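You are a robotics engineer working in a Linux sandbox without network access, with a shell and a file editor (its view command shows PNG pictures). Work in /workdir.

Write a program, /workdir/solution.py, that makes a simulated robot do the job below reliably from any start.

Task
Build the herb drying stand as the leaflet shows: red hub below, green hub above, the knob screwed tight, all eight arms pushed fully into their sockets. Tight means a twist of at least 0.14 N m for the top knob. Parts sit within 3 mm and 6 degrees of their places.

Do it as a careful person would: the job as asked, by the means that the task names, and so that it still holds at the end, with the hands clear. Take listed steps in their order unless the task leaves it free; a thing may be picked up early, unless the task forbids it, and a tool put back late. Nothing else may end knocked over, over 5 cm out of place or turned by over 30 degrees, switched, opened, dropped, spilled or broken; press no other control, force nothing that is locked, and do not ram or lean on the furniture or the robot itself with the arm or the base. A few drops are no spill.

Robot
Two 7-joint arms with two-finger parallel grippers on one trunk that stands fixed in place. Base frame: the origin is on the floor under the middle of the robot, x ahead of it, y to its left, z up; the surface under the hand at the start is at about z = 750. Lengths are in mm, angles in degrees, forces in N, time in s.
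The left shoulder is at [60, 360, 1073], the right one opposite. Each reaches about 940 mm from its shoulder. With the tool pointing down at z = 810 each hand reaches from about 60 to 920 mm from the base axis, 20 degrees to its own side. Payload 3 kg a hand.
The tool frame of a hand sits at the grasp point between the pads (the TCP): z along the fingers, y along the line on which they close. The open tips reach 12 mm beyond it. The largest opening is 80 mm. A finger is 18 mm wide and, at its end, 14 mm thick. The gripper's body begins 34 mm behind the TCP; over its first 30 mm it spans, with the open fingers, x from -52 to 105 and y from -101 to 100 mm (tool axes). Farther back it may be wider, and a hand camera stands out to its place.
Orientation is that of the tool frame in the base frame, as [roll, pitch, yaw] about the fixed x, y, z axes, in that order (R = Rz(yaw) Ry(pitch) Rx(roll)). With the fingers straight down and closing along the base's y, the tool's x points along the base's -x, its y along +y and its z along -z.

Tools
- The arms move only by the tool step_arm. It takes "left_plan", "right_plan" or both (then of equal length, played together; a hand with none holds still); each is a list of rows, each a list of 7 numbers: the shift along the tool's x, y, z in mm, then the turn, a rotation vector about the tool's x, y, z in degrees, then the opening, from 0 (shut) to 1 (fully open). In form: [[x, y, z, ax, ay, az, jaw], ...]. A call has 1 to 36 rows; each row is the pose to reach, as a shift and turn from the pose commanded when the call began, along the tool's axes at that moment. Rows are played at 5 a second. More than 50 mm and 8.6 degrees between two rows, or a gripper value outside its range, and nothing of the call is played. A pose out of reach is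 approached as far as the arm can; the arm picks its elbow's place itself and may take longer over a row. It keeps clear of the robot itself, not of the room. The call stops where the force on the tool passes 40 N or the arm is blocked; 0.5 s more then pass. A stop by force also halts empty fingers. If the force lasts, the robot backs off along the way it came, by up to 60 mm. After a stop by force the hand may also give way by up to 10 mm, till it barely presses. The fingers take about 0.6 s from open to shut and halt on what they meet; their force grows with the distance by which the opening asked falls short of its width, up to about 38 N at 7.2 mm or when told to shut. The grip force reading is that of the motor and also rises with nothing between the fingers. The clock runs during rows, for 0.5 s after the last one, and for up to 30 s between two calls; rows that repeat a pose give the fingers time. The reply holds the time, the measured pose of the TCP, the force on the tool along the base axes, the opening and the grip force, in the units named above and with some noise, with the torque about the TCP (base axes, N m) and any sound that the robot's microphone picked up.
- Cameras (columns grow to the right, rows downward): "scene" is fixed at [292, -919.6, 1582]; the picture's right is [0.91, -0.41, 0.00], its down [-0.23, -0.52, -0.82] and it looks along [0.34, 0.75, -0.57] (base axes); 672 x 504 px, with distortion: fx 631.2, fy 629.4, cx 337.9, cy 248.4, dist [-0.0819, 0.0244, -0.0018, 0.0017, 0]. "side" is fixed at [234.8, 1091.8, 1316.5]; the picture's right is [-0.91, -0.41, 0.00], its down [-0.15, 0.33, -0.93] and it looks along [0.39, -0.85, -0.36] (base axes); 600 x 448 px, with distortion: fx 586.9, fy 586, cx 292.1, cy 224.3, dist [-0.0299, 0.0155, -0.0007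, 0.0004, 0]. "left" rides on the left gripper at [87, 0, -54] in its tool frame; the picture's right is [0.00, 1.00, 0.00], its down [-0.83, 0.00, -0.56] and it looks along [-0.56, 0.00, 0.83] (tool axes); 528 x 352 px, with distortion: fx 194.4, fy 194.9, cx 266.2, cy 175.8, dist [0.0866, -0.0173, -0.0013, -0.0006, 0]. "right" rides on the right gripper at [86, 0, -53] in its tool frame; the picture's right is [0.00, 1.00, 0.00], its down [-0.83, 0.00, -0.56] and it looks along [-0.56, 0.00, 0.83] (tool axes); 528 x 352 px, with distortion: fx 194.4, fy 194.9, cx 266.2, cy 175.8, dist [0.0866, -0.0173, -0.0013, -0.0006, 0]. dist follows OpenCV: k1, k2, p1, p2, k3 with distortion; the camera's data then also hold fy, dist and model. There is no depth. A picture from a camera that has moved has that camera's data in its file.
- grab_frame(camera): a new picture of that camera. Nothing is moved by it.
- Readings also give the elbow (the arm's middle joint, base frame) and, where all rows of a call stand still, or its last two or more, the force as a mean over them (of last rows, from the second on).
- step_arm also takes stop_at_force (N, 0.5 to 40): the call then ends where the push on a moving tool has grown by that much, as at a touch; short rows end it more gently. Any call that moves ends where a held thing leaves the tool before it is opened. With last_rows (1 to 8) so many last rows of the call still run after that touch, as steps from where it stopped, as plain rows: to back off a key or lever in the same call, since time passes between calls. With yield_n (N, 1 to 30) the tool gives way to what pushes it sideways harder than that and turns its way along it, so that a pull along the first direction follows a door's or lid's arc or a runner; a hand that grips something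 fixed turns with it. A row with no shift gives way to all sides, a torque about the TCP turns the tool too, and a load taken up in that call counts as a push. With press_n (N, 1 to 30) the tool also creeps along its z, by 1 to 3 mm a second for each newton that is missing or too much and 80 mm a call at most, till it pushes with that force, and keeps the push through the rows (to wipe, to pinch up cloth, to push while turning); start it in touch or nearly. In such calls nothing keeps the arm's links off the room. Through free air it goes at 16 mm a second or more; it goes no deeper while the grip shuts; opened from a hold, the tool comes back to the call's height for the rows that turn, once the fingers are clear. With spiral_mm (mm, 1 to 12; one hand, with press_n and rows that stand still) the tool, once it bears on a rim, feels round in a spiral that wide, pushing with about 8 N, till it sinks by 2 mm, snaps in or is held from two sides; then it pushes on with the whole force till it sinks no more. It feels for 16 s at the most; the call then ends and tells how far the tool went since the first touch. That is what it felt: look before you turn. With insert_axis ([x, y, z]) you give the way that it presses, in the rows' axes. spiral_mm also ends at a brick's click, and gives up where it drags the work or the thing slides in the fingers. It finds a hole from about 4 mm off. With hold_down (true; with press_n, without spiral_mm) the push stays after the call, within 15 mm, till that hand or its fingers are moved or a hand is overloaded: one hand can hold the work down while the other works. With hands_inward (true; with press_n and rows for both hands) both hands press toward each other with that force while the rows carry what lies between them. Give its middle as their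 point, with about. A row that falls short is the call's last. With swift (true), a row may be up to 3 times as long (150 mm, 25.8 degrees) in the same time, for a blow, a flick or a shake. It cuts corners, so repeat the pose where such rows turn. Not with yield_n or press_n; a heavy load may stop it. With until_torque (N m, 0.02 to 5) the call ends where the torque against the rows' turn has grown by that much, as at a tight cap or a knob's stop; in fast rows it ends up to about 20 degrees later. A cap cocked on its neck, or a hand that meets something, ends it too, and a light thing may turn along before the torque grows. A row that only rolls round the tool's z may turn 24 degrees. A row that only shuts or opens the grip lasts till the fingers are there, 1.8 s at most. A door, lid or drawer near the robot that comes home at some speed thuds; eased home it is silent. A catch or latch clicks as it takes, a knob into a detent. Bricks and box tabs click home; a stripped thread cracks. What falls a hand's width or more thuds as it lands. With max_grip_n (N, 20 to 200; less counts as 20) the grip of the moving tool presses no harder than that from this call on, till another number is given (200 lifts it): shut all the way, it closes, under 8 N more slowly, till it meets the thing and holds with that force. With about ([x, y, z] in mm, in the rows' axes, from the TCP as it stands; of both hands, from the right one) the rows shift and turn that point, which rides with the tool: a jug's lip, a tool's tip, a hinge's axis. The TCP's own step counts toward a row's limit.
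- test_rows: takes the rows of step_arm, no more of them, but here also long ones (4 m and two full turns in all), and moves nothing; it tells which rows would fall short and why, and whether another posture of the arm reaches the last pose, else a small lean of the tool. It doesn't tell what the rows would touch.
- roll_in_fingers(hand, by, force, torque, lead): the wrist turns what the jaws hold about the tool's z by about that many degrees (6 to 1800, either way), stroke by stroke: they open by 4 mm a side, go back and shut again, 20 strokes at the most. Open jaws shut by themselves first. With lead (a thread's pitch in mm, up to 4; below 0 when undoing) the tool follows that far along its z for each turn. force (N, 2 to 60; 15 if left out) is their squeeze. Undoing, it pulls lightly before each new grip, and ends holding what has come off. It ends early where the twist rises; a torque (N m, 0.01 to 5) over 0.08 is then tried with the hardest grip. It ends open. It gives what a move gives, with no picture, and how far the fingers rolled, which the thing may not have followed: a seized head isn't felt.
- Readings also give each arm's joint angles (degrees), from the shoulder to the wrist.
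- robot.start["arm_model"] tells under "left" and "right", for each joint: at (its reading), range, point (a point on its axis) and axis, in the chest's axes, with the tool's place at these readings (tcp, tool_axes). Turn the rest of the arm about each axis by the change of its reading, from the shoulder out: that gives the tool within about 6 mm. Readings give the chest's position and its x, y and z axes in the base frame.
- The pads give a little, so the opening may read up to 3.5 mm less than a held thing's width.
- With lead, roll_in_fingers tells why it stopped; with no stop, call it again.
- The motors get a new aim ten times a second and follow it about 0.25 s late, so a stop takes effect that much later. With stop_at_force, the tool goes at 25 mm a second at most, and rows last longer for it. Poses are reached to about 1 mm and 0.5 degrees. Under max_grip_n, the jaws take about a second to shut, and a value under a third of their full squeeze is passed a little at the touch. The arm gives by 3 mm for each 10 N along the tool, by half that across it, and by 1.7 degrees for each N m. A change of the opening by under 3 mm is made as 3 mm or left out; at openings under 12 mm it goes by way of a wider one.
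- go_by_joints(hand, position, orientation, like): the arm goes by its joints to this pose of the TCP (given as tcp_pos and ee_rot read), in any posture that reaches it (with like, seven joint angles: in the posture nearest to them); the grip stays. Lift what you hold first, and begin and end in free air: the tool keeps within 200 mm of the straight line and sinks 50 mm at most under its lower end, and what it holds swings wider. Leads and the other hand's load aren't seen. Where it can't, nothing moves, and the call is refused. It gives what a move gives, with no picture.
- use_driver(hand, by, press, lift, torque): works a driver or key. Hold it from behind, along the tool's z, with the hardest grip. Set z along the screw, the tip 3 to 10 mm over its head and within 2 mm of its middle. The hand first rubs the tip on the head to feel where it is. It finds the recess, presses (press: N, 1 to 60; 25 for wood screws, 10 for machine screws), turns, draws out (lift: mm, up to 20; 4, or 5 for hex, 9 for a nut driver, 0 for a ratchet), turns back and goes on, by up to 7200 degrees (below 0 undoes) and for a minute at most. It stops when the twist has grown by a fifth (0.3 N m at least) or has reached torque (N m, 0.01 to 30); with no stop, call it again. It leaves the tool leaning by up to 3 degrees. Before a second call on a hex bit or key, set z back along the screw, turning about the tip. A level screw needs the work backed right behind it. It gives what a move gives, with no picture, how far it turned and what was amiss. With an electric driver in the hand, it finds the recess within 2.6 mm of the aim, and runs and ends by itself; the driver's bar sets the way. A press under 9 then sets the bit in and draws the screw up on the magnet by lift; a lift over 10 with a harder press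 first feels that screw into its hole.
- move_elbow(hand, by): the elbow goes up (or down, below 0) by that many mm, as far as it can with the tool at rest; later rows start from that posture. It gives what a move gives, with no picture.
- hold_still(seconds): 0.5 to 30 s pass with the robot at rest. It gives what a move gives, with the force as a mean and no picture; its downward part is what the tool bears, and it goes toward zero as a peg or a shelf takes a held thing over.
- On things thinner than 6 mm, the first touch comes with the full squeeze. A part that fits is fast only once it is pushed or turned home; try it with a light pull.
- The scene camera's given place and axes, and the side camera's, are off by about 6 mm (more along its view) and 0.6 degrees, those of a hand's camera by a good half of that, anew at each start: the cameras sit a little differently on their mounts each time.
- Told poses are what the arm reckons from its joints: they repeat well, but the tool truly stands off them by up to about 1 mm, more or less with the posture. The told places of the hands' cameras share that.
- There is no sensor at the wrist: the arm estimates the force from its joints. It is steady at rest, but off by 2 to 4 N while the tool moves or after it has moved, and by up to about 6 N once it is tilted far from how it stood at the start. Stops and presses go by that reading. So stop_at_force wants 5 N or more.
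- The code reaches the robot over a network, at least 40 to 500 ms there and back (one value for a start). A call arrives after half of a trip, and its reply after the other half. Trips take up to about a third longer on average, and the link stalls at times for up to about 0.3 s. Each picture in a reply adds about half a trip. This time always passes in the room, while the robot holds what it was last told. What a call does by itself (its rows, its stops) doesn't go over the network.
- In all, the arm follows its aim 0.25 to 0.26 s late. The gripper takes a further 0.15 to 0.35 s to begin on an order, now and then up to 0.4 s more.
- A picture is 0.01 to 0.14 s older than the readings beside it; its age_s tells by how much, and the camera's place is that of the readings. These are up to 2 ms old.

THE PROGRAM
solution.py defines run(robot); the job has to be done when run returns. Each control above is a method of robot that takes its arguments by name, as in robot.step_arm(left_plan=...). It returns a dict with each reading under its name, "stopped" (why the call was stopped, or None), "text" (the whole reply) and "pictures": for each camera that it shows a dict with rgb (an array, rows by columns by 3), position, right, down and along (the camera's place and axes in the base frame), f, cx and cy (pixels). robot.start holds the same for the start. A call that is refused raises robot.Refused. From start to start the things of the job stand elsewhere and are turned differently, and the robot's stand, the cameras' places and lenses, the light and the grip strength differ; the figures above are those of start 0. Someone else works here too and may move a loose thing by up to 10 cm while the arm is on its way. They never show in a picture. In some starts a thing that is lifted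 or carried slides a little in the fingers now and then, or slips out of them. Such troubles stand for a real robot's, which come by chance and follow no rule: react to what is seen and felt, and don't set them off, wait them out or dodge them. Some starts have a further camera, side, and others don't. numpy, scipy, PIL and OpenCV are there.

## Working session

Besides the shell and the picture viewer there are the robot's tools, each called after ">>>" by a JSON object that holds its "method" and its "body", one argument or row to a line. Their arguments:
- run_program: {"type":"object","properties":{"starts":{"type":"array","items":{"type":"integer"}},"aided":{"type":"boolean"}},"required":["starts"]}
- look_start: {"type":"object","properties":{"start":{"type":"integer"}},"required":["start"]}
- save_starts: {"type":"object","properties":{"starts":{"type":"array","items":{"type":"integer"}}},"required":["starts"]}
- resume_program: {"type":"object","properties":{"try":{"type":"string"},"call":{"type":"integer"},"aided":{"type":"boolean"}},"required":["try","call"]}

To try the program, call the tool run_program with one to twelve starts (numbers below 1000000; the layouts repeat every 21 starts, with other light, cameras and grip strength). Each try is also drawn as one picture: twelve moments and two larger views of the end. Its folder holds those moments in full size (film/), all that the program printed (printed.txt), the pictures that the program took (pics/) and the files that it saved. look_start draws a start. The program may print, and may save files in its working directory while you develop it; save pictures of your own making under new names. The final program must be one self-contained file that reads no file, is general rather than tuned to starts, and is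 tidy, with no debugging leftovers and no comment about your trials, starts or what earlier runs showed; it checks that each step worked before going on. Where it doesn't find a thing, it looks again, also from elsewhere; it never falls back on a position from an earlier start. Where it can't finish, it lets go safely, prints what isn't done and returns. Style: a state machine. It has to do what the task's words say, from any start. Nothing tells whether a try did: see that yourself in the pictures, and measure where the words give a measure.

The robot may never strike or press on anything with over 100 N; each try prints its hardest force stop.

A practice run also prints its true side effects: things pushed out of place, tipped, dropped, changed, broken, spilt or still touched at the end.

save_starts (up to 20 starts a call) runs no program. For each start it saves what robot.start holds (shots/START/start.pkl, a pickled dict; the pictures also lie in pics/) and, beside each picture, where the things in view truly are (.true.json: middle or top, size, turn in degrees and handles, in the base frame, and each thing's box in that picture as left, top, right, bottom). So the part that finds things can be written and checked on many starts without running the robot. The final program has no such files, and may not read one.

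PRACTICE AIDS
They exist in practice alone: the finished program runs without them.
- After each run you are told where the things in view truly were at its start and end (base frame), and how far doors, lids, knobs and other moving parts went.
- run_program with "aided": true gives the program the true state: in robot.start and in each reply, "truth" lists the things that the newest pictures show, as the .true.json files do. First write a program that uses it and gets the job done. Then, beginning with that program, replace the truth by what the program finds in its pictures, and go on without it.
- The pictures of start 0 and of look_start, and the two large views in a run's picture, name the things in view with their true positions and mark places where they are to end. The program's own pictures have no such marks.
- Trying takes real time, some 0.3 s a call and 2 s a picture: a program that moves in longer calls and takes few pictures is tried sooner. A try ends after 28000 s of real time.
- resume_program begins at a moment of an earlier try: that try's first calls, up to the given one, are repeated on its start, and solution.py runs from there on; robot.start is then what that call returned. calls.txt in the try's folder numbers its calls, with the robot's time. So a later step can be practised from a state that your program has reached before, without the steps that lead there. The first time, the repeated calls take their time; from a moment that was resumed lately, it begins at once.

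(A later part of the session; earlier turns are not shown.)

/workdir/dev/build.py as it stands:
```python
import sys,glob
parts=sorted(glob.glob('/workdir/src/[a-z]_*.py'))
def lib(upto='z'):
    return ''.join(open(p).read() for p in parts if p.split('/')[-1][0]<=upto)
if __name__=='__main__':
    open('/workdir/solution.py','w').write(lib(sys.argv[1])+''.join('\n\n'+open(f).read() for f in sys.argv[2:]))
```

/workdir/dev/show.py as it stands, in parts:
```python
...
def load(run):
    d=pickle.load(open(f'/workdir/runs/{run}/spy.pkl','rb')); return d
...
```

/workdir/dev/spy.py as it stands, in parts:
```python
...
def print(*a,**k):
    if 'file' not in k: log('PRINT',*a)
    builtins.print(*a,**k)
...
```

```bash
cd /workdir && cat src/k_skills.py | head -260
```

```text
# ----------------------------------------------------------------------------
# Handling the parts
# ----------------------------------------------------------------------------

FOOT_SHIFT, FOOT_TURN = 40.0, 23.0
SLIDE_SPREAD = (2.0, 0.7, 2.0, 1.5, 3.0, 1.5)   # how a held thing may sit otherwise than it was taken
SLIP_SPREAD = (6.0, 1.5, 6.0, 4.0, 25.0, 4.0)   # and how, once it has slipped
FOOT_SPREAD = (1.5, 1.5, 0.5, 0.3, 0.3, 2.0)
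LEAN_SPREAD = (1.0, 1.0, 0.6, 0.8, 0.8, 2.0)    # the post has play in the foot
# By how many degrees a part that does not go in is turned, and by how many mm it is taken aside, try after try.
SQUARE_TRIES = (0, 0), (3, 0), (-3, 0), (0, 0), (5.5, 0), (-5.5, 0), (0, 0.7), (0, -0.7)
ROUND_TRIES = (0, 0), (0, 0.9), (0, -0.9), (0, 0)
KNOB_TORQUE, KNOB_LEAD = 0.22, 1.2


def in_joint(body):
    """A part that sits in its joint, free to be measured; an arm droops a little."""
    tilt = 2.5 if body.kind == "arm" else 0.7
    return Free([body], (0.5, 0.5, 2.0, tilt, tilt, 2.0), body.T @ shift(z=10))


class Handler(Bench):
    def __init__(self, robot):
        super().__init__(robot)
        self.grasp = None         # the grasp that was last planned with
        self.way_out = None       # a hand that is in a tight place, and its pose outside if it holds a thing
        self.failed_grasps = []
        self.foot_home = None     # where the foot was first seen
        self.unseated = None      # the name and the body of a part that sits in its joint, but not home

    def move(self, side, T, pace, what, slack=4.0, **options):
        """Takes a hand straight to T, and expects it to meet nothing."""
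        stopped = self.rig.go(side, T, pace, **options)
        if stopped or np.linalg.norm(between(T, self.rig.tools[side])[:3]) > slack:
            raise Trouble(f"the {side} hand was held up {what}: {stopped or 'out of reach'}")

    # Taking and leaving

    def take(self, body, plan, view):
        """Shuts a hand on a thing, after a second look at it from where the hand sets out."""
        rig, side = self.rig, plan.side
        body.T = plan.T
        self.park(OTHER[side])
        rig.grip(side, plan.grasp.opening)
        self.travel(side, body.T @ plan.grasp.T @ shift(z=-APPROACH))
        free = Free([body], (2, 2, 2, 1.5, 1.5, 3))
        measure([view, rig.look(side)], free, self.things)
        if free.match([1]) < POOR:
            raise Trouble(f"the {body.kind} is no longer where it was")
        tool = body.T @ plan.grasp.T
        self.way_out, self.grasp = (side, None), plan.grasp
        self.failed_grasps.append(tool)
        self.move(side, tool @ shift(z=-14), 20, f"before the {body.kind}", stop_at_force=TOUCH_FORCE)
        self.move(side, tool, 7, f"at the {body.kind}", stop_at_force=TOUCH_FORCE)
        rig.grip(side, 0)
        if abs(rig.widths[side] - plan.grasp.width) > 3.5:
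            raise Trouble(f"the fingers shut to {rig.widths[side]:.0f} mm on the {body.kind}")
        self.failed_grasps.pop()
        body.T, body.hand = inverse(plan.grasp.T), side

    def still_held(self):
        return self.rig.widths[self.held.hand] > self.grasp.width - 6

    def expect_held(self):
        if not self.still_held():
            raise Trouble(f"the {self.held.kind} has slipped out of the fingers")

    def check_hold(self):
        """Looks how the thing sits in the fingers; gives the views.

        A hand's own camera tells depth badly, so the other hand looks too if the thing seems to have moved."""
        self.expect_held()
        body = self.held
        views, free = [self.rig.look(body.hand)], Free([body], SLIDE_SPREAD, HERE)
        if measure(views, free, self.things) > FAIR and np.abs(free.step).max() < 3.5:
            return views
        free.place(np.zeros(6))
        if view := self.watch_hold():
            views.append(view)
        slipped = Body(body.kind, body.T, body.hand)
        match = measure(views, free, self.things)
        swivels = [np.r_[0 * Y, degrees * Y] for degrees in sorted(range(-90, 91, 4), key=abs)]
        if match < GOOD and measure(views, Free([slipped], SLIP_SPREAD, HERE), self.bodies(body), 30,
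                                    hints=swivels) > max(match + 0.15, FAIR):
            body.T = slipped.T
        elif match < POOR:
            free.place(np.zeros(6))
            raise Trouble(f"the {body.kind} is not clearly seen in the fingers")
        return views

    def watch_hold(self):
        """The other hand's view of the held thing, along the line about which that can swivel, or None."""
        body, helper = self.held, OTHER[self.held.hand]
        tool = self.rig.tools[body.hand]
        swivels = [tool @ turn(Y, degrees) for degrees in (-45, 45)]
        points = np.vstack([apply(T @ body.T, CLOUDS[body.kind][::15]) for T in [tool] + swivels])
        view = self.watch(helper, points, lambda way, axes: 6 * ramp(np.abs(way @ tool[:3, 1]), 0.75, 0), (150, 260),
                          [body], swivels)
        self.park(helper, False)
        return view

    def pick_up(self, body, plan, view, lift=LIFT * Z):
        self.take(body, plan, view)
        lifted = pose(lift) @ self.rig.tools[plan.side]
        self.move(plan.side, lifted, 15, f"lifting the {body.kind}", stop_at_force=2 * TOUCH_FORCE)
        self.way_out = None
        self.check_hold()

    def open_hand(self, side):
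        if body := self.held:
            body.T, body.hand = body.placed(self.rig.tools), None
        self.way_out = side, None
        self.rig.grip(side, self.grasp.opening)

    def let_go(self):
        """Opens the fingers and draws the hand back."""
        side, kind = self.held.hand, self.held.kind
        self.open_hand(side)
        self.move(side, self.rig.tools[side] @ shift(z=-APPROACH), 15, f"leaving the {kind}", slack=12)
        self.way_out = None

    def back_out(self):
        """Frees a hand from a tight place: with the thing if that comes along easily, else without it."""
        rig = self.rig
        if self.held and not self.still_held():
            self.things.remove(self.held)
        if self.way_out:
            side, outside = self.way_out
            if not self.held or outside is None or rig.go(side, outside, 5, stop_at_force=TOUCH_FORCE):
                self.open_hand(side)
                rig.go(side, rig.tools[side] @ shift(z=-APPROACH), 10, stop_at_force=2 * TOUCH_FORCE)
            self.way_out = None

    def choose_goal(self, goals):
        """The best of the goals for the held thing as it sits in the fingers now, or None."""
        body = self.held
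        self.grasp = self.grasp._replace(T=inverse(body.T))
        reach = Reach(self.space(body.hand, body, visits=[]), -2.0, ample_gap(goals))
        return best_goal(reach, self.grasp, goals, self.rig.joints[body.hand])[1]

    # Places on the board

    def free_places(self, body):
        """Level poses on the mat with room around them, those near to the thing and to the robot first."""
        x, y = self.board.half - 45
        places = apply(self.board.T, [(u, v, 0) for u in np.arange(-x, x, 20) for v in np.arange(-y, y, 20)])
        others = cKDTree(np.vstack([apply(b.T, CLOUDS[b.kind]) for b in self.bodies(body) if b.hand is None])[:, :2])
        room = others.query(places[:, :2])[0]
        here = apply(body.placed(self.rig.tools), MIDDLE[body.kind] * Z)
        cost = np.linalg.norm(places - here, axis=1) / 3 + places[:, 0] - 3 * np.minimum(room, 90)
        chosen = []
        for k in np.argsort(cost):
            if room[k] > 45 and all(np.linalg.norm(places[k] - place) > 55 for place in chosen):
                chosen.append(places[k])
        return [pose(place, self.board.T[:3, :3]) for place in chosen[:8]]

    def board_goals(self, body):
        """Goals for laying a thing down on the mat."""
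        tree = cKDTree(np.vstack([apply(b.T, CLOUDS[b.kind]) for b in self.bodies(body) if b.hand is None]))
        long = body.kind in ON_RESTS
        way = ways_to_lie(body.kind)[-1 if long else 0][0]
        goals = []
        for (rank, place), yaw in product(enumerate(self.free_places(body)), range(0, 360, 30)):
            T = place @ turn(Z, yaw) @ way
            points = apply(T, CLOUDS[body.kind][::4])
            if tree.query(points)[0].min() > 12 and self.board.inside(points).min() > 5:
                rolled = [T @ turn(Z, roll) for roll in (range(0, 360, 20) if long else [0])]
                goals += [Goal(shift(z=drop) @ T, shift(z=LIFT) @ T, rank / 4 + drop / 3)
                          for T in rolled for drop in range(1, 14, 3)]
        return goals

    def set_down(self):
        body, side = self.held, self.held.hand
        goal = self.choose_goal(self.board_goals(body))
        if goal is None:
            raise Trouble(f"no place to lay the {body.kind} down")
        self.park(OTHER[side])
        self.travel(side, goal.before @ inverse(body.T))
        self.expect_held()
        self.way_out = side, self.rig.tools[side]
        self.rig.go(side, goal.T @ inverse(body.T), 10, stop_at_force=TOUCH_FORCE)
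        self.let_go()

    # The foot

    def foot_goals(self, foot):
        """Poses a little nearer to the robot, turned so that one hand or the other can serve the far sockets."""
        home, here = self.foot_home, foot.T[:3, 3]
        wanted = FOOT_TURN if home[1] > 20 else np.interp(home[1], (-150, -50), (-14, -19))
        axes = (turn(Z, np.clip(wrap(wanted - heading(foot.T[:3, 0]), 90), -FOOT_TURN, FOOT_TURN)) @ foot.T)[:3, :3]
        others = cKDTree(np.vstack([apply(b.T, CLOUDS[b.kind]) for b in self.bodies(foot)])[:, :2])
        places = [home - share * FOOT_SHIFT * turn(Z, bearing)[:3, 0]
                  for share, bearing in product((1, 0.75, 0.5, 0.25), (0, 20, -20, 40, -40))]
        goals = []
        for place in [here] + [p for p in places if others.query(np.linspace(here, p, 8)[1:, :2])[0].min() > 65]:
            far = min(np.linalg.norm((place - link.shoulder)[:2]) for link in self.rig.links.values())
            cost = (place[0] - home[0] + FOOT_SHIFT + max(far - 770, 0)) / 4
            goals.append(Goal(pose((*place[:2], here[2]), axes), foot.T, max(cost, 0)))
        return goals

    def slide_foot(self):
        foot, view = self.locate("foot")
        plan = make_plan(self, foot, self.foot_goals(foot), lift=0 * Z, avoid=self.failed_grasps)
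        if plan is None:
            raise Trouble("the foot is out of reach")
        step = inverse(plan.T) @ plan.goal.T
        self.take(foot, plan, view)
        self.move(plan.side, foot.placed(self.rig.tools) @ step @ plan.grasp.T, 5, "sliding the foot", swing=3)
        self.let_go()
        if measure([self.rig.look(plan.side)], resting(foot, self.board, 2), self.things) < FAIR:
            raise Trouble("the foot is not where it was left")
        self.stand["foot"] = foot

    # Joining a part to the stand

    def host_free(self, name):
        """A part of the stand, free to be measured; the post and all that is on it lean together."""
        host, upper = self.stand[name], list(self.stand.values())[1:]
        if name == "foot":
            return Free([host], FOOT_SPREAD, host.T, upper)
        return Free([host], LEAN_SPREAD, self.stand["post"].T @ shift(z=11), [b for b in upper if b is not host])

    def admit(self, name, body):
        """Counts a part to the stand. A hub's first socket is the one farthest from the robot."""
        if name in HUBS:
            body.T = max((body.T @ turn(Z, 90 * k) for k in range(4)), key=lambda T: (T @ socket(name, 0))[0, 3])
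        self.stand[name] = body

    def height_over_seat(self, name, body):
        joint = JOINTS[name]
        return (inverse(self.stand[joint.host].T @ joint.seat) @ body.placed(self.rig.tools))[2, 3]

    def is_home(self, name, body):
        return self.height_over_seat(name, body) < JOINTS[name].floor + 2.2

    def side_view(self, name, across):
        """The points about a joint that tell how it stands, and a wish to see them from the side, square to across."""
        joint = JOINTS[name]
        seat = self.stand[joint.host].T @ joint.seat
        low, high = (-20, ARM_LENGTH + 15) if kind_of(name) == "arm" else (joint.entry - 45, joint.entry + 35)
        points = apply(seat, [(x, y, z) for z in np.linspace(low, high, 6) for x, y in ((8, 0), (-4, 7), (-4, -7))])
        rise = 30 if name == "post" else 8

        def wish(way, axes):
            return 4 * (way @ across) ** 2 + ((90 - angle(way, seat[:3, 2]) - rise) / 30) ** 2
        return points, wish

    def leans(self, name, free):
        """Steps by which a host may have leaned away from a push along its joint, or to either side."""
        joint = JOINTS[name]
        way = frame(self.stand["foot"].T[:3, 3], Z, 1e-3 * X - (self.stand[joint.host].T @ joint.seat)[:3, 2])
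        edge = way @ shift(x=25)
        tilts = product((0, 0.8, -0.8), (0.7, 1.4, 2.1, 2.8, 0, -0.7, -1.4))
        return [between(free.pivot, edge @ turn((*tilt, 0)) @ inverse(edge) @ free.pivot) for tilt in tilts]

    def see_joint(self, name, views):
        """Measures the host and the held part together; gives the Free of each and, if both show, their covariance."""
        free = host, part = self.host_free(JOINTS[name].host), Free([self.held], SLIDE_SPREAD, HERE)
```

```bash
cd /workdir && cat src/k_skills.py | tail -n +261
```

```text
        hints = self.leans(name, host)
        fit(views, free, self.things, (8, 6, 4, 3, 2))
        if host.in_view and host.match() < GOOD - 0.03:
            measure(views, host, self.things, 6, GOOD - 0.03, hints)
        if part.in_view and part.match() < GOOD - 0.05:
            measure(views, part, self.things, 12, GOOD - 0.05)
        variances = fit(views, free, self.things, (5, 3, 2, 2))[:12, :12]
        return host, part, None if any(f.in_view and f.match() < POOR for f in free) else variances

    def gauge(self, name, views):
        """Measures a joint before it is made; gives the way across it that is least sure, and the doubt in mm."""
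        joint, tools, body = JOINTS[name], self.rig.tools, self.held
        host, part, variances = self.see_joint(name, views)
        if variances is None or all(view.side == body.hand for view in views):
            part.place(np.zeros(6))   # such views don't tell the hold better than it is known
        if variances is None:
            raise Trouble(f"the {joint.host} and the {body.kind} are not clearly seen together")
        if np.abs(between(self.grasp.T, inverse(body.T))).max() > 10:
            raise Trouble(f"the {name} has shifted in the fingers")
        mouth = self.stand[joint.host].T @ joint.seat @ shift(z=joint.entry)
        lever = mouth[:3, :2].T @ np.hstack([-host.lever(mouth[:3, 3], tools), part.lever(mouth[:3, 3], tools)])
        doubts, ways = np.linalg.eigh(lever @ variances @ lever.T)
        return mouth[:3, :2] @ ways[:, 1], np.sqrt(doubts[1])

    def seen_height(self, name):
        """How far over its place the held part stands by both cameras; what is believed stays as it is."""
        *free, variances = self.see_joint(name, [self.rig.look(side) for side in SIDES])
        height = np.inf if variances is None else self.height_over_seat(name, self.held)
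        for f in free:
            f.place(np.zeros(6))
        return height

    def tool_at(self, name, roll, height):
        """The tool's pose that holds the part at a height over its place, rolled about the joint's axis."""
        joint = JOINTS[name]
        aside = joint.aim * np.interp(joint.entry - height, (2, 6, 10), (1, 0.4, 0.15))
        return self.stand[joint.host].T @ joint.seat @ shift(x=aside, z=height) @ roll @ inverse(self.held.T)

    def slide(self, name, roll, height):
        """Takes the held part along its joint to a height, or until it meets with force; tells if it did."""
        start = self.height_over_seat(name, self.held)
        heights = [*np.linspace(start, height, 2 + int(abs(height - start) / 2))[1:], height]
        path = [self.tool_at(name, roll, h) for h in heights]
        stopped = self.rig.play(self.held.hand, path, stop_at_force=TOUCH_FORCE)
        self.expect_held()
        return stopped

    def push_home(self, name, roll, release):
        """Pushes the held part into its joint, a little way at first; tells if it is seen to get there."""
        joint = JOINTS[name]

        def short_of(height):
            self.slide(name, roll, height)
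            return self.seen_height(name) - max(height, joint.floor)

        begun = joint.entry - (20 if joint.host == "post" else 6)
        short = short_of(begun) if begun > release else 0
        if short > 4.5 or (short > 2.5 and short_of(begun - 4) > short + 2):
            return False
        short = short_of(release)
        for _ in range(2):
            if joint.aim and 0.6 < short < 5:   # the post has leaned away before the push
                release -= min(short + 1, 3)
                short = short_of(release)
        return short < 3

    def join(self, name, goal):
        """Brings the held part before its joint, lines it up by both cameras, and puts it in."""
        rig, body, joint = self.rig, self.held, JOINTS[name]
        side, helper, host = body.hand, OTHER[body.hand], self.stand[joint.host]
        step = inverse(host.T @ joint.seat) @ goal.T
        roll, release = pose(axes=step[:3, :3]), step[2, 3]
        self.park(helper)
        self.travel(side, goal.before @ inverse(body.T))
        self.gauge(name, self.check_hold())
        self.way_out = side, rig.tools[side]
        hover = self.tool_at(name, roll, joint.entry + HOVER + 3)
        self.move(side, hover, 10, f"before the {joint.host}", stop_at_force=TOUCH_FORCE)
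        views = [rig.look(side)]
        unsure, doubt = self.gauge(name, views)[0], np.inf
        visits = [self.tool_at(name, roll, release) @ shift(z=-back) for back in (0, APPROACH)]
        while len(views) < 3 and doubt > 0.22:
            view = self.watch(helper, *self.side_view(name, unsure), (105, 260), (host, body), visits)
            if view is None:
                break
            views.append(view)
            unsure, doubt = self.gauge(name, views)

        unsure = unsure @ (host.T @ joint.seat)[:3, :3]
        for attempt, (twist, aside) in enumerate(SQUARE_TRIES if joint.headings == 4 else ROUND_TRIES):
            varied = pose(aside * unsure) @ roll @ turn(Z, twist)
            self.slide(name, varied, joint.entry + HOVER - 2)
            if twist == 0:
                self.gauge(name, (views[1:-1] if attempt == 0 else []) + [rig.look(helper), rig.look(side)])
            if self.push_home(name, varied, release):
                break
            if self.slide(name, varied, joint.entry + HOVER + 3):
                raise Trouble(f"the {name} sticks in the {joint.host}")
        else:
            raise Trouble(f"the {name} does not go in")
        self.let_go()
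        self.confirm(name, body, joint.seat @ roll, [rig.look(s) for s in SIDES])

    def confirm(self, name, body, seat, views):
        """Checks that a part that was let go sits in its place, and counts it to the stand."""
        joint = JOINTS[name]
        host = self.stand[joint.host]
        free = self.host_free(joint.host)
        measure(views, free, self.bodies(body), 6, GOOD - 0.03, self.leans(name, free))
        body.T = host.T @ seat @ shift(z=joint.floor)
        if measure(views, in_joint(body), self.things) < FAIR or not self.is_home(name, body):
            raise Trouble(f"the {name} is not seen in its place")
        self.admit(name, body)

    # The knob

    def screw_knob(self):
        """Rolls the knob until the twist has risen and the knob is seen down on the green hub."""
        rig, knob, green = self.rig, self.stand["knob"], self.stand["green"]
        grasp = grasps("knob")[0]
        options, reaches = [], {side: Reach(self.space(side, knob, visits=[])) for side in SIDES}
        for side, yaw in product(SIDES, range(0, 360, 20)):
            T = frame(apply(knob.T @ grasp.T, 0 * Z), -Z, turn(Z, yaw)[:3, 0])
            cost, joints = reaches[side](T, FULL_OPENING)
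            if joints is not None and reaches[side](T @ shift(z=-APPROACH), FULL_OPENING)[1] is not None:
                options.append((cost + abs(joints[6] - (JOINT_LOW[6] + JOINT_HIGH[6]) / 2) / 60, side, T))
        if not options:
            raise Trouble("the knob cannot be reached from above")
        _, side, T = min(options, key=first)
        self.park(OTHER[side])
        rig.grip(side, grasp.opening)
        self.travel(side, T @ shift(z=-APPROACH))
        self.way_out, self.grasp = (side, None), grasp
        upright, firm = T[:3, :3], 0
        for _ in range(12):
            self.see_top(rig.look(side))
            height = self.height_over_seat("knob", knob)
            if firm == 2:
                break
            self.move(side, pose(apply(knob.T @ grasp.T, 0 * Z), upright), 15, "at the knob", stop_at_force=TOUCH_FORCE)
            turns = float(np.clip(360 * (height + 1) / KNOB_LEAD, 240, 720))
            firm = firm + 1 if rig.roll(side, turns, KNOB_TORQUE, KNOB_LEAD) else 0
        if firm < 2 or height > 3.5:
            raise Trouble("the knob does not come tight")
        self.move(side, shift(z=APPROACH) @ rig.tools[side], 15, "leaving the knob", slack=12)
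        self.way_out = None

    def see_top(self, view):
        """Measures the green hub, and with it the whole stand, and the knob's height on it."""
        green, knob = self.stand["green"], self.stand["knob"]
        free = Free([green], (2, 2, 0.5, 0.7, 0.7, 4), green.T, [b for b in self.stand.values() if b is not green])
        if measure([view], free, self.things) < GOOD:
            free.spread = np.array([3, 3, 0.5, 0.7, 0.7, 30])
            if measure([view], free, self.things, 30) < FAIR:
                raise Trouble("the green hub is not clearly seen under the knob")
        knob.T = green.T @ shift(z=(inverse(green.T) @ knob.T)[2, 3])
        if measure([view], Free([knob], (0.4, 0.4, 3, 0.5, 0.5, 0.1)), self.things, 8) < POOR:
            raise Trouble("the knob is not clearly seen on the post")

    # Looking the stand over

    def find_stand(self, views):
        """Measures the stand as a whole, also where it has been shifted or turned."""
        parts = list(self.stand.values())
        free = Free(parts, (3, 3, 0.5, 0.4, 0.4, 4), parts[0].T)
        options = [(measure(views, free, self.things, 3, GOOD), free.step)]
        if options[0][0] < GOOD - 0.1:
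            seen = recognise(views[-1], self.board, "foot", self.bodies(*parts), 1)
            free.spread = np.array([100, 100, 0.5, 0.4, 0.4, 200])
            for body, yaw in product([b for _, b in seen], range(-180, 180, 10)):
                free.place(np.r_[apply(inverse(free.pivot), body.T[:3, 3])[:2], 0, 0, 0, yaw])
                options.append((measure(views[-1:], free, self.things, 1) - abs(yaw) / 3000, free.step))
        match, step = max(options, key=first)
        free.place(step)
        if len(parts) > 1:
            measure(views, Free(parts[1:], LEAN_SPREAD, parts[1].T @ shift(z=11)), self.things, 1)
        return max(match, measure(views, resting(parts[0], self.board, 1), self.things, 1)) > POOR

    def seen_in_joint(self, name, views):
        """The match and the body of a part that sits in its joint, at the height at which it fits the views best."""
        joint, known = JOINTS[name], self.stand.get(name)
        best = 0.0, known or Body(kind_of(name), self.stand[joint.host].T @ joint.seat)
        for tries in (3, 1):   # first for the part's line, then for its place on that line
            seat, options = best[1].T @ shift(z=-self.height_over_seat(name, best[1])), []
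            for height in np.arange(0, joint.entry, 5):
                body = Body(kind_of(name), seat @ shift(z=height))
                others = [b for b in self.bodies(known) if b in self.stand.values() or b.hand or vacant(b, [body])]
                options.append((measure(views, in_joint(body), others, tries) - 0.04 * (height > joint.floor), body))
                if options[0][0] > GOOD and body.kind != "arm":
                    return options[0]
            best = max(options, key=first)
        return best

    def examine(self, name, views):
        """The match and the body of what sits in a joint; a near view decides where that is not as it is believed."""
        match, body = self.seen_in_joint(name, views)
        if (match > GOOD - 0.1 and self.is_home(name, body)) if name in self.stand else match < POOR:
            return match, body
        host = JOINTS[name].host
        points, wish = self.side_view(name, 0 * Z)
        points = np.vstack([points, apply(body.T, CLOUDS[body.kind][::20])])
        view = self.watch_alone(points, wish, distance=(120, 220), skip=[self.stand[host], self.stand.get(name)])
        measure([view], self.host_free(host), self.things)
        return self.seen_in_joint(name, [view])

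    def review(self):
        """Looks at the stand from three sides, and corrects what is believed of the parts that can come off it."""
        views, parts = [], list(self.stand.values())
        for _ in range(3):
            points = np.vstack([apply(body.T, CLOUDS[body.kind][::20]) for body in parts])
            views.append(self.watch_alone(points, unlike(views, points.mean(0)), distance=(190, 300), skip=parts))
            found = self.find_stand(views)
        if not found:
            raise Trouble("the stand is not to be found")
        self.unseated = None
        for name, known in reversed(list(self.stand.items())[1:]):
            if known.kind == "arm" or name == list(self.stand)[-1]:
                match, body = self.examine(name, views)
                if match < 0.25 or (match > GOOD - 0.1 and not self.is_home(name, body)):
                    self.things.remove(self.stand.pop(name))
        name = self.next_part
        if name and (kind_of(name) == "arm" or not self.held):
            self.things = self.bodies(*filter(self.aloft, self.loose(kind_of(name))))
            match, body = self.examine(name, views)
            if match > GOOD - 0.15:
                self.things = self.bodies(*self.loose(name)) + [body]
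                if self.is_home(name, body):
                    self.admit(name, body)
                else:
                    self.unseated = name, body
```

```bash
cd /workdir && cat src/h_find.py; grep -n "knob" runs/038_start322/printed.txt | head; ls runs/038_start322 runs/040_start322; cat dev/off.py dev/show.py
```

```text
# ----------------------------------------------------------------------------
# Finding things: the board by its mat, the parts by their colour and outline
# ----------------------------------------------------------------------------

TABLE_HEIGHT = 750.0
MAT_TINT = np.array([0.94, 1.0, 1.015])
CELL = 2.0
LYING = turn(Y, -90)   # the axis level, x up
FINE_CLOUDS = {kind: shape.cloud(1.5) for kind, shape in SHAPES.items()}
ON_RESTS = {"post": 23.0, "arm": 14.0}   # how high the rests hold the long things' axes
RISE = {"foot": 6.0, "post": 20.0, "arm": 12.0}   # the height over the board at which a kind is looked for


class TopView:
    """A view laid out on a level plane around the pose T, as if seen from above."""

    def __init__(self, view, T, half, known=()):
        self.eye, self.T = view.eye[:3, 3], T
        u, v = np.meshgrid(*[np.arange(-h, h, CELL) for h in half], indexing="ij")
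        self.points = apply(T, np.stack([u, v, 0 * u], -1))
        points = self.points.reshape(-1, 3)
        seen = apply(inverse(view.eye), points)
        pixels = view.project(seen)
        shown = (seen[:, 2] > 0.4 * np.linalg.norm(seen, axis=1)) & view.within(pixels, 2)
        beyond = points[shown] + 40 * unit(points[shown] - self.eye)
        shown[shown] = ~behind(self.eye, beyond, view.hands + list(known), view.tools, 2.0)
        self.shown = shown.reshape(u.shape)
        self.rgb = view.sample(pixels.reshape(*u.shape, 2))

    def share(self, colour, unseen=0.0):
        return np.where(self.shown, likeness(self.rgb, colour), unseen).astype(np.float32)

    def response(self, share, kind, T):
        """How well the colour shares fit the outline that a thing at T would show, with its middle over each cell."""
        back = inverse(self.T)
        eye, points = apply(back, self.eye), apply(back @ T, FINE_CLOUDS[kind])
        flat = eye + (points - eye) * eye[2] / (eye[2] - points[:, 2:])
        cells = np.round((flat - apply(back @ T, MIDDLE[kind] * Z))[:, :2] / CELL).astype(int)
        reach = np.abs(cells).max(0) + 5
        inner = np.zeros(2 * reach + 1, np.uint8)
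        inner[tuple((cells + reach).T)] = 1
        outer = cv2.dilate(inner, np.ones((7, 7))) - inner
        inner = cv2.erode(inner, np.ones((2, 2)))
        return cv2.filter2D(share, -1, inner / inner.sum() - outer / outer.sum(), borderType=cv2.BORDER_CONSTANT)

    def best_place(self, share, kind, T, near):
        """The best response within the cells near, and T shifted to that place."""
        response = np.where(near, self.response(share, kind, T), -1)
        place = self.points[np.unravel_index(response.argmax(), near.shape)]
        return float(response.max()), shift(*(place - apply(T, MIDDLE[kind] * Z))[:2]) @ T


def colour_gains(views, board):
    """The factors for red, green and blue that would give the mat in the views its usual tint."""
    tops = [TopView(view, board.T, board.half) for view in views]
    rgb = np.vstack([top.rgb[top.share("dull") > 0.5] for top in tops])
    if len(rgb) * CELL ** 2 < 1e4:
        return 1.0
    gains = MAT_TINT / np.median(rgb / rgb[:, 1:2], axis=0)
    return gains / gains.mean()


def find_board(views):
    """The board whose mat the views show, or None."""
    tops = [TopView(view, shift(750, 0, TABLE_HEIGHT + Board.THICKNESS), (400, 850)) for view in views]
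    mat = sum(top.share("mat") for top in tops) / np.maximum(sum(top.shown * 1 for top in tops), 1) > 0.45
    mat = cv2.morphologyEx(mat.astype(np.uint8), cv2.MORPH_OPEN, np.ones((9, 9)))
    count, labels, stats, _ = cv2.connectedComponentsWithStats(mat)
    if count < 2 or stats[1:, cv2.CC_STAT_AREA].max() * CELL ** 2 < 5e4:
        return None
    points = tops[0].points[labels == 1 + stats[1:, cv2.CC_STAT_AREA].argmax()]
    turns = [turn(Z, yaw) for yaw in np.arange(-30, 30, 0.5)]
    boxes = [(T, np.percentile(apply(T.T, points[::7]), (0.5, 99.5), axis=0)) for T in turns]
    T, (low, high) = min(boxes, key=lambda box: np.prod(np.diff(box[1], axis=0)[0, :2]))
    return Board(T @ pose((low + high) / 2), (high - low)[:2] / 2 * 1.01 + Board.RIM)


@lru_cache(maxsize=None)
def ways_to_lie(kind):
    """For each way in which a thing may rest on level ground: its poses at all headings, the middle over the origin."""
    def lying(tilt, height, period, step):
        T = shift(z=height) @ tilt @ shift(z=-MIDDLE[kind])
        return [turn(Z, yaw) @ T for yaw in np.arange(0, period, step)]

    if kind in HUBS:
        return [lying(HERE, 13, 90, 7.5), lying(DOWN, 13, 90, 7.5)]
    if kind == "spacer":
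        return [[HERE], lying(LYING, 15, 180, 15)]
    if kind == "knob":
        return [[HERE], lying(LYING, 14, 360, 20)]
    if kind == "post":
        return [lying(LYING, height, 360, 4) for height in (ON_RESTS[kind], 15)]
    if kind == "arm":
        return [lying(LYING, height, 180, 5) for height in (ON_RESTS[kind], 6)]
    return [[HERE]]


def spot(view, board, kind, known, count):
    """Places in a view that look like a kind of thing: for each a score and the poses that it may have there."""
    cover = [body for body in known if body.kind != "foot"]   # a thing may lie on the foot
    top = TopView(view, board.T @ shift(x=20, z=RISE.get(kind, 14.0)), board.half + (55, 35), cover)
    share = top.share(SHAPES[kind].colour, 0.2)
    if SHAPES[kind].colour == "wood":
        ground = top.eye + (top.points - top.eye) * (top.eye[2] - board.top) / (top.eye[2] - top.T[2, 3])
        share *= board.inside(ground) > Board.RIM + 2
    ways = ways_to_lie(kind)
    under = pose((*top.eye[:2], board.top), board.T[:3, :3])
    long = kind in ON_RESTS
    rough = np.array([top.response(share, kind, under @ T) for T in ways[0]])
    peaks, found = rough.max(0), []
    for _ in range(count):
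        cell = np.unravel_index(peaks.argmax(), peaks.shape)
        if peaks[cell] < 0.15:
            break
        place = top.points[cell]
        near = np.linalg.norm(top.points - place, axis=-1) < 20
        ground = pose((*place[:2], board.height(place)), board.T[:3, :3])
        likely = np.argsort(-rough[:, near].max(1))[:6]
        groups = [ground @ np.array(ways[0])[likely]] if long else [ground @ np.array(way) for way in ways]
        if kind in HUBS and abs(board.inside(place) + 8) < 25:
            groups += [[over_edge(board, T, tilt) for T in groups[0]] for tilt in (10, 20)]
        options = [max((top.best_place(share, kind, T, near) for T in group), key=first) for group in groups]
        score, T = max(options, key=first)
        if score > 0.25:
            found.append((score, [option for rating, option in options if rating > score - 0.15]))
        covered = cKDTree(apply(T, CLOUDS[kind])[:, :2]).query(top.points[..., :2], distance_upper_bound=18)[0] < 18
        peaks[near | covered] = 0
    return found


def over_edge(board, T, tilt):
    """A hub's pose, tilted as it would be with one side on the board's nearest edge and the other on the table."""
    middle = apply(T, MIDDLE["red"] * Z)
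    local = apply(inverse(board.T), middle)[:2]
    k = np.argmin(board.half - np.abs(local))
    outward = board.T[:3, k] * np.sign(local[k])
    return pose((*middle[:2], board.top + 3.5 + 0.28 * tilt)) @ turn(np.cross(Z, outward), tilt) @ pose(-middle) @ T


def recognise(view, board, kind, known, count=2):
    """The things of a kind that a view shows apart from the known ones, as (rating, body), the best first."""
    found = []
    for score, poses in spot(view, board, kind, known, count):
        rolls = (0, 30, 60) if kind == "post" else (0,)
        match, body = best_of(view, board, kind, [T @ turn(Z, roll) for T in poses for roll in rolls], known)
        if kind not in ON_RESTS and body.T[2, 2] < 0.7:
            match, body = best_of(view, board, kind, [body.T] + look_alikes(view, board, body), known)
        if match > 0.5:
            found.append((score + match, body))
    return sorted(found, key=first, reverse=True)


def best_of(view, board, kind, poses, known):
    """The match and the body that fit a view best from one of the poses.

    Lying tipped over takes a better match, and lying askew a much better one."""
    bodies = [Body(kind, T) for T in poses]
    tries = 14 if kind == "knob" else 4
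    matches = np.array([measure([view], resting(body, board, 5), known, tries) for body in bodies])
    tipped = np.array([kind not in ON_RESTS and body.T[2, 2] < 0.7 for body in bodies])
    best = np.argmax(matches - 0.06 * tipped - 0.015 * (np.arange(len(poses)) > 0))
    if kind != "foot" and 0.15 < matches[best] < 0.75:
        ways_up = [HERE, turned_over(kind)] if kind in HUBS else [HERE]
        match, body = max((askew(view, Body(kind, bodies[best].T @ way), known) for way in ways_up), key=first)
        if match > max(0.8, matches[best] + 0.15):
            return match, body
    return matches[best], bodies[best]


def turned_over(kind):
    return shift(z=2 * MIDDLE[kind]) @ turn(X, 180)


def askew(view, body, known):
    """The match and the body of a thing that lies about where it is believed to, but with one side up on something."""
    sight = view.eye[:3, 3] - body.middle
    tilt = 6 if body.kind in ON_RESTS else 13
    free = Free([body], (5, 5, 6, tilt, tilt, 6), pose(body.middle))
    hints = [np.r_[4 * k * sight / sight[2], k * tilt * turn(Z, bearing)[:3, 0]]
             for k, bearing in product((1, 2), range(0, 360, 45))]
    measure([view], free, known, 1, 0.93, hints)
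    return measure([view], free, known, 6, 0.93), body


def look_alikes(view, board, body):
    """Other poses along the line of sight that look much the same: on or off the rests, or standing upright."""
    eye, middle = view.eye[:3, 3], body.middle
    if body.kind in ON_RESTS:
        ways = [(way[0][2, 3], body.T) for way in ways_to_lie(body.kind)]
        ways = [(z, T) for z, T in ways if abs(board.height(middle) + z - middle[2]) > 3]
    else:
        ways = [(MIDDLE[body.kind], turn(Z, heading(body.T[:3, 1])))] if body.T[2, 2] < 0.7 else []
    places = [eye + (middle - eye) * (board.height(middle) + z - eye[2]) / (middle[2] - eye[2]) for z, _ in ways]
    return [pose(place, T[:3, :3]) @ shift(z=-MIDDLE[body.kind]) for place, (_, T) in zip(places, ways)]


def resting(body, board, doubt):
    """A body at rest, free to be measured: it may be off by doubt mm along the ground.

    If it is near to lying flat, it is taken to do so."""
    axis, middle = body.T[:3, 2], body.middle
    rise, tilt = 2.5, 4.0
    for way in ways_to_lie(body.kind):
        height = board.height(middle) + apply(way[0], MIDDLE[body.kind] * Z)[2]
        if abs(angle(axis, Z) - angle(way[0][:3, 2], Z)) < 4 and abs(middle[2] - height) < 3.5:
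            level = axis * (Z if abs(axis[2]) > 0.7 else X + Y)
            body.T = frame((*middle[:2], height), level, body.T[:3, 0]) @ shift(z=-MIDDLE[body.kind])
            rise, tilt = 0.5, 0.5
    roll, yaw = 12 if body.kind == "post" else tilt, 2 if body.kind in ON_RESTS else 5
    return Free([body], [doubt, doubt, rise, roll, tilt, yaw], frame(body.middle, Z, body.T[:3, 2] + 1e-3 * X))
5:knob: in place
6:knob: tight
runs/038_start322:
calls.txt
film
film.png
pics
printed.txt
solution.py

runs/040_start322:
calls.txt
film
film.png
log.txt
pics
printed.txt
solution.py
spy.pkl
from show import *
class FakeRobot:
    class Refused(Exception): pass
    def __init__(s,i): s.start=pickle.load(open(f'/workdir/shots/{i%21}/start.pkl','rb'))
def restore(run,k=-1,view=None):
    """Job as at the k-th state of a run; tools from a view."""
    d=load(run); i=int(run.split('start')[1].split('_')[0]); job=Job(FakeRobot(i))
    c,name,j=d['states'][k]; j=pickle.loads(j)
    job.__dict__.update(j['plain']); job.board=Board(*j['board']); job.rig.mounts.update(j['mounts']); job.rig.told_mounts=j['told']; job.rig.openings=j['openings']; job.grasp=j['grasp'] and Grasp(*j['grasp'])
    for kind,T,hand,n in j['things']:
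        b=Body(kind,T,hand); job.things.append(b)
        if n: job.stand[n]=b
    if 'tools' in j: job.rig.tools,job.rig.joints,job.rig.widths=j['tools'],j['joints'],j['widths']
    elif view is not None:
        job.rig.tools=dict(d['views'][view][2]); job.rig.widths=dict(d['views'][view][3])
        for s in SIDES: job.rig.joints[s]=job.rig.links[s].easiest(job.rig.tools[s])[1]
    return job,d
import sys,pickle
sys.path.insert(0,'/workdir/dev')
from build import lib
exec(lib('z')); from mont import mont
np.set_printoptions(precision=2,suppress=True,linewidth=200)
def load(run):
    d=pickle.load(open(f'/workdir/runs/{run}/spy.pkl','rb')); return d
def V(d,i):
    png,side,tools,widths,lens,dist,things=d['views'][i]
    v=View(dict(rgb=cv2.imdecode(png,1),f=lens[0,0],fy=lens[1,1],cx=lens[0,2],cy=lens[1,2],dist=dist),side,tools,widths,d['mounts'],d.setdefault('gains',{s:np.ones(3,np.float32) for s in SIDES}))
    return v,[Body(k,T.copy(),h) for k,T,h,n in things]
def draw(view,bodies,sc=2,marks=True):
    im=cv2.resize(view.rgb.astype(np.uint8),None,fx=sc,fy=sc,interpolation=cv2.INTER_CUBIC)
    for b in bodies if marks else ():
        if b.kind=='rest': continue
        e=Edges(view,view.eye,b,bodies)
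        for p,o,h in zip(e.pixels,e.outline,e.hole): cv2.circle(im,tuple(np.round((p+.5)*sc-.5).astype(int)),1,(255,255,0) if o else (255,0,255) if h else (0,255,255),-1)
    return im
if __name__=='__main__':
    d=load(sys.argv[1]); ids=[int(a) for a in sys.argv[2:]]
    cols=1 if len(ids)==1 else 2 if len(ids)<=6 else 3
    mont([draw(*V(d,i)) for i in ids],'/tmp/a.png',cols,{1:1,2:.75,3:.55}[cols],labels=ids)
```

```bash
cd /workdir && cat dev/spy.py dev/tests.py; diff -r src_bak_038 src | grep -c '^[<>]'; ls runs | grep -E "start(7|28|49|217|301|322)$"
```

```text
import pickle,time,os
np.set_printoptions(precision=2,suppress=True,linewidth=220)
class Spy:
    views=[]; t0=time.time(); job=None; calls=0; n=0; f=open('log.txt','w')
def log(*a): print(f'[{time.time()-Spy.t0:4.0f}|{Spy.reply["time_s"]:6.1f}|c{Spy.calls}|v{len(Spy.views)-1}]',*a,file=Spy.f,flush=True)
def wrap_(cls,name,after):
    f=getattr(cls,name)
    def g(self,*a,**k):
        r=f(self,*a,**k); after(self,r,*a,**k); return r
    setattr(cls,name,g)
def snap(job): return [(b.kind,b.T.copy(),b.hand,next((n for n,x in job.stand.items() if x is b),None)) for b in job.things]
def keep(self,v,side):
    Spy.views.append([cv2.imencode('.png',v.rgb.astype(np.uint8))[1],v.side,v.tools,dict(self.widths),v.lens,v.dist,snap(Spy.job)]); v.index=len(Spy.views)-1
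wrap_(Rig,'look',keep)
wrap_(Rig,'read',lambda s,r,reply:setattr(Spy,'reply',reply))
def idx(views): return [getattr(v,'index',-1) for v in views]
def stamp(views):
    for v in views:
        if hasattr(v,'index'): Spy.views[v.index][6]=snap(Spy.job)
_measure=measure; _fit=fit
def measure(views,free,*a,**k):
    Spy.n+=1; r=_measure(views,free,*a,**k); Spy.n-=1
    if free.bodies[0] in Spy.job.things: log('  measure',free.bodies[0].kind,idx(views),f'{r:.2f}',free.tally[:,0].astype(int),free.step); stamp(views)
    return r
def fit(views,free,*a,**k):
    r=_fit(views,free,*a,**k)
    if not Spy.n and len(free)==2 and a[-1]==(5,3,2,2): log('  fit',idx(views),*[f'{f.bodies[0].kind} {[round(float(f.match([i])),2) for i in range(len(views))]} {f.tally[:,0].astype(int)} {f.step}' for f in free]); stamp(views)
    return r
_plan=make_plan
def make_plan(bench,body,*a,**k):
    p=_plan(bench,body,*a,**k)
    if p is None: log('  plan',body.kind,body.middle,'NONE')
    else:
        G=p.grasp.T; log('  plan',body.kind,body.middle,f'{p.side} c{p.cost:.1f} w{p.grasp.width} lean{angle(-G[:3,2],Z):.0f} z{G[2,3]:.0f} tilt{angle(-(p.T@G)[:3,2],Z):.0f}/{angle(-(p.goal.T@G)[:3,2],Z):.0f} gc{p.goal.cost:.1f}')
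    return p
_vant=vantages
def vantages(rig,space,side,points,*a):
    t=time.time(); r=_vant(rig,space,side,points,*a)
    if r:
        e=(r[0][0]@rig.mounts[side])[:3,3]-points.mean(0); log(f'  vantage {side} n{len(r)} far{np.linalg.norm(e):.0f} rise{90-angle(e,Z):.0f} head{heading(e):.0f} lean{angle(-r[0][0][:3,2],Z):.0f} {time.time()-t:.1f}s')
    return r
wrap_(Handler,'seen_in_joint',lambda s,r,name,*a:log('  in joint',name,round(r[0],2),round(s.height_over_seat(name,r[1]),1)))
wrap_(Bench,'locate',lambda s,r,*a:log('  located',r[0].kind,r[0].middle,r[0].T[:3,2]))
wrap_(Handler,'gauge',lambda s,r,*a:log('  gauge doubt',round(r[1],3)))
wrap_(Handler,'seen_height',lambda s,r,name:log('  height',round(r,1),'told',round(s.height_over_seat(name,s.held),1),'F',Spy.reply[s.held.hand+'_force']))
wrap_(Bench,'calibrate',lambda s,r,side,*a:log('mount',side,between(s.rig.told_mounts[side],s.rig.mounts[side])))
wrap_(Bench,'take_stock',lambda s,r,*a:log('stock',[(t.kind,*t.middle.round().astype(int).tolist()) for t in s.things if t.kind!='rest']))
wrap_(Handler,'take',lambda s,r,*a:log('  took',s.rig.widths[s.held.hand],Spy.reply[s.held.hand+'_grip_force']))
wrap_(Job,'see_board',lambda s,r:log('board',r,s.board.T[:3,3],s.board.half,s.rig.gains))
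def state_(name):
    f=getattr(Job,name)
    def g(self):
        log('==',name,self.next_part); Spy.states.append((Spy.calls,name,keepjob(self)))
        try: return f(self)
        except (ValueError,LookupError):
            import traceback; log('BUG',traceback.format_exc()); builtins.print('BUG',traceback.format_exc()[-400:]); raise
    setattr(Job,name,g)
def keepjob(j):
    d={k:v for k,v in j.__dict__.items() if k not in ('rig','board','things','stand','held','grasp','far_views','unseated','survey','setbacks')}
    return pickle.dumps(dict(plain=d,things=snap(j),board=(j.board.T,j.board.half),gains={s:g.copy() for s,g in j.rig.gains.items()},mounts=dict(j.rig.mounts),told=j.rig.told_mounts,openings=dict(j.rig.openings),grasp=j.grasp and tuple(j.grasp),tools=j.rig.tools,joints=j.rig.joints,widths=j.rig.widths))
Spy.states=[]
for n in ('survey','learn_cameras','place_foot','gather','fetch','put_in','tighten','inspect','recover','draw_out','lay_down','give_up'):
    if hasattr(Job,n): state_(n)
import builtins
def print(*a,**k):
    if 'file' not in k: log('PRINT',*a)
    builtins.print(*a,**k)
class Count:
    def __init__(s,robot): s._r=robot; s.start=robot.start; s.Refused=robot.Refused
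    def __getattr__(s,n):
        f=getattr(s._r,n)
        def g(**k):
            if Spy.job and Spy.reply['time_s']>STOP_TIME: raise Halt
            Spy.calls+=1; r=f(**k)
            if n!='grab_frame':
                if r['stopped']: log('  STOP',n,r['stopped'],[np.array(r[x+'_force']) for x in SIDES])
                ex=[l for l in r['text'].split('\n') if l and not l.startswith(('left_','right_','time_s','chest','stopped')) and 'joints allow' not in l]
                if ex: log('  TEXT',n,ex)
            return r
        return g
RESUME=[('025_start13',257)]
STOP_TROUBLES=9; STOP_TIME=4000
class Halt(Exception): pass
_recover=Job.recover
def recover_(self):
    Spy.troubles=getattr(Spy,'troubles',0)+1
    if Spy.troubles>=STOP_TROUBLES: 
        Spy.states.append((Spy.calls,'recover',keepjob(self)))
        for s in SIDES: self.rig.look(s)
        raise Halt
    return _recover(self)
Job.recover=recover_
def run(robot):
    robot=Count(robot); resumed=robot.start['time_s']>1
    if resumed:
        opts=[]
        for run_,call in RESUME:
            c,name,j=[s for s in pickle.load(open(f'/workdir/runs/{run_}/spy.pkl','rb'))['states'] if s[0]==call][0]; j=pickle.loads(j)
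            opts.append((sum(np.linalg.norm(j['tools'][s][:3,3]-robot.start[s+'_tcp_pos']) for s in SIDES),c,name,j))
        _,c,name,j=min(opts,key=first)
        robot.start=dict(robot.start); robot.start['pictures']={s:robot._r.grab_frame(camera=s)['pictures'][s] for s in SIDES}; Spy.calls=c+2
    job=Spy.job=Job(robot)
    if resumed:
        job.__dict__.update(j['plain']); job.board=Board(*j['board']); job.rig.mounts.update(j['mounts']); job.rig.gains.update(j.get('gains',{})); job.rig.told_mounts=j['told']; job.rig.openings=j['openings']; job.grasp=j['grasp'] and Grasp(*j['grasp'])
        for kind,T,hand,n in j['things']:
            b=Body(kind,T,hand); job.things.append(b)
            if n: job.stand[n]=b
        job.survey=lambda:name
        for h in HUBS:
            if h in job.stand and not any('arm' in n for n in job.stand): job.admit(h,job.stand[h])
    try: job.run()
    except (Trouble,Halt): pass
    except Exception:
        import traceback; log(traceback.format_exc()); print('CRASH',traceback.format_exc()[-600:])
    finally: pickle.dump(dict(views=Spy.views,gains=job.rig.gains,mounts=job.rig.mounts,told=job.rig.told_mounts,states=Spy.states),open('spy.pkl','wb'))
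STOP_TROUBLES=20; STOP_TIME=3300
MODES={400:'side',401:'side',402:'lay',403:'lay',404:'short',405:'short'}
_run=run
def run(robot):
    mode=None
    for n,m in MODES.items():
        s=pickle.load(open(f'/workdir/shots/{n}/start.pkl','rb'))
        if all(np.abs(np.subtract(s[k],robot.start[k])).max()<0.6 for k in ('left_tcp_pos','right_tcp_pos')) and np.abs(np.subtract(s['pictures']['scene']['position'],robot.start['pictures']['scene']['position'])).max()<0.2: mode=m
    builtins.print('mode',mode); done=set()
    if mode=='side':
        ch=Handler.check_hold
        def check(self):
            key=self.next_part,Spy.states[-1][1]
            if key in done or key[0] not in ('post','red','spacer','knob','red arm 1','green arm 1','green arm 3'): return ch(self)
            done.add(key); log('TEST spoil the belief',key)
            self.held.T=turn(Y,12 if len(done)%2 else -25)@self.held.T
            return ch(self)
        Handler.check_hold=check
    if mode=='lay':
        pi=Job.put_in
        def put(self):
            n=self.next_part
            if n in done or n not in ('red arm 2','green arm 1','green arm 3'): return pi(self)
            done.add(n); f=self.stand['foot'].middle; sg=SIGN[self.held.hand]
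            self.free_places=lambda body:[pose((f[0]+x,f[1]+sg*y,self.board.top)) for x,y in ((-90,90),(-110,40),(-60,130),(-100,140),(20,130))]
            try: self.set_down()
            finally: del self.free_places
            log('TEST laid')
            if n!='green arm 1':
                g=grasps
                body,view=self.locate('arm',self.stray_arm())
                globals()['grasps']=lambda k:[x for x in g(k) if not x.firm]
                try: self.bring_near(body,view)
                finally: globals()['grasps']=g
                log('TEST moved loosely')
            return 'recover'
        Job.put_in=put
    if mode=='short':
        ph=Handler.push_home
        def push(self,name,roll,release):
            if name in done or name not in ('red arm 2','green arm 2','green arm 4'): return ph(self,name,roll,release)
            done.add(name); log('TEST short'); self.slide(name,roll,{'red arm 2':8,'green arm 2':4.5,'green arm 4':6}[name]); return True
        Handler.push_home=push
    _run(robot)
126
017_start7
018_start7
021_start7
022_start7
023_start7
026_start7
027_start7
028_start7
030_start28
032_start28
038_start322
040_start322
```

```bash
cd /workdir && OMP_NUM_THREADS=1 python3 dev/show.py 040_start322 16 20 24 17; cat runs/038_start322/printed.txt; grep -n "knob" runs/032_start28/log.txt | head -12;  python3 - <<'E'
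import json
for n in (7,):
    t=json.load(open(f'/workdir/shots/{n}/pics/000_scene.true.json'))
    for x in (t if isinstance(t,list) else t.get('things',t)): 
        if 'knob' in str(x).lower(): print(x)
E
```

```text
post: in place
red: in place
spacer: in place
green: in place
knob: in place
knob: tight
red arm 1: in place
red arm 2: in place
red arm 3: in place
red arm 4: in place
green arm 1: in place
put_in: the green arm 2 is not seen in its place
green arm 3: in place
green arm 4: in place
The stand is built.
5:[ 236|  20.7|c10|v2] stock [('foot', 789, 48, 769), ('red', 655, -25, 772), ('green', 840, -297, 772), ('spacer', 636, 69, 774), ('knob', 908, 82, 767), ('post', 851, 300, 782), ('arm', 633, -196, 773), ('arm', 680, -196, 773), ('arm', 677, 293, 773), ('arm', 726, -196, 773), ('arm', 631, 293, 773), ('arm', 770, 292, 773), ('arm', 772, -197, 773), ('arm', 724, 293, 773)]
30:[ 486| 154.2|c45|v15]   plan knob [908.68  84.51 767.39] NONE
32:[ 500| 162.2|c48|v16]   measure knob [16] 0.96 [87] [-0.35  0.16 -0.09 -0.04 -0.04 -0.  ]
33:[ 500| 162.2|c48|v16]   located knob [908.3   84.68 766.92] [-0.  0.  1.]
34:[ 506| 162.2|c48|v16]   plan knob [908.3   84.68 766.92] left c9.6 w27.9 lean42 z24 tilt42/42 gc0.6
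35:[ 514| 174.6|c52|v17]   measure knob [16, 17] 0.97 [87 62] [-0.48 -0.05 -0.58 -0.16 -0.36 -0.  ]
37:[ 519| 183.0|c57|v18]   measure knob [18] 0.92 [48] [-1.47  0.24 -0.06 -0.1  -1.45  0.  ]
156:[1132| 492.1|c221|v79] == fetch knob
158:[1167| 513.5|c229|v80]   measure knob [80] 0.88 [84] [-0.33  2.54 -0.4  -0.05 -0.01 -0.  ]
159:[1167| 513.5|c229|v80]   located knob [692.64 172.08 775.62] [-0.  0.  1.]
160:[1187| 513.5|c229|v80]   plan knob [692.64 172.08 775.62] left c0.5 w27.9 lean0 z18 tilt0/0 gc0.2
161:[1200| 525.6|c233|v81]   measure knob [80, 81] 0.87 [ 84 109] [-1.14 -0.82 -1.33  0.02  0.27 -0.  ]
{'name': 'top knob', 'centre': [908.0, 85.0, 766.0], 'size': [28.0, 28.0, 33.0], 'yaw': 142.0, 'tilt': 0, 'foot_top_z': [750.0, 783.0], 'box': [424, 325, 442, 347]}
```

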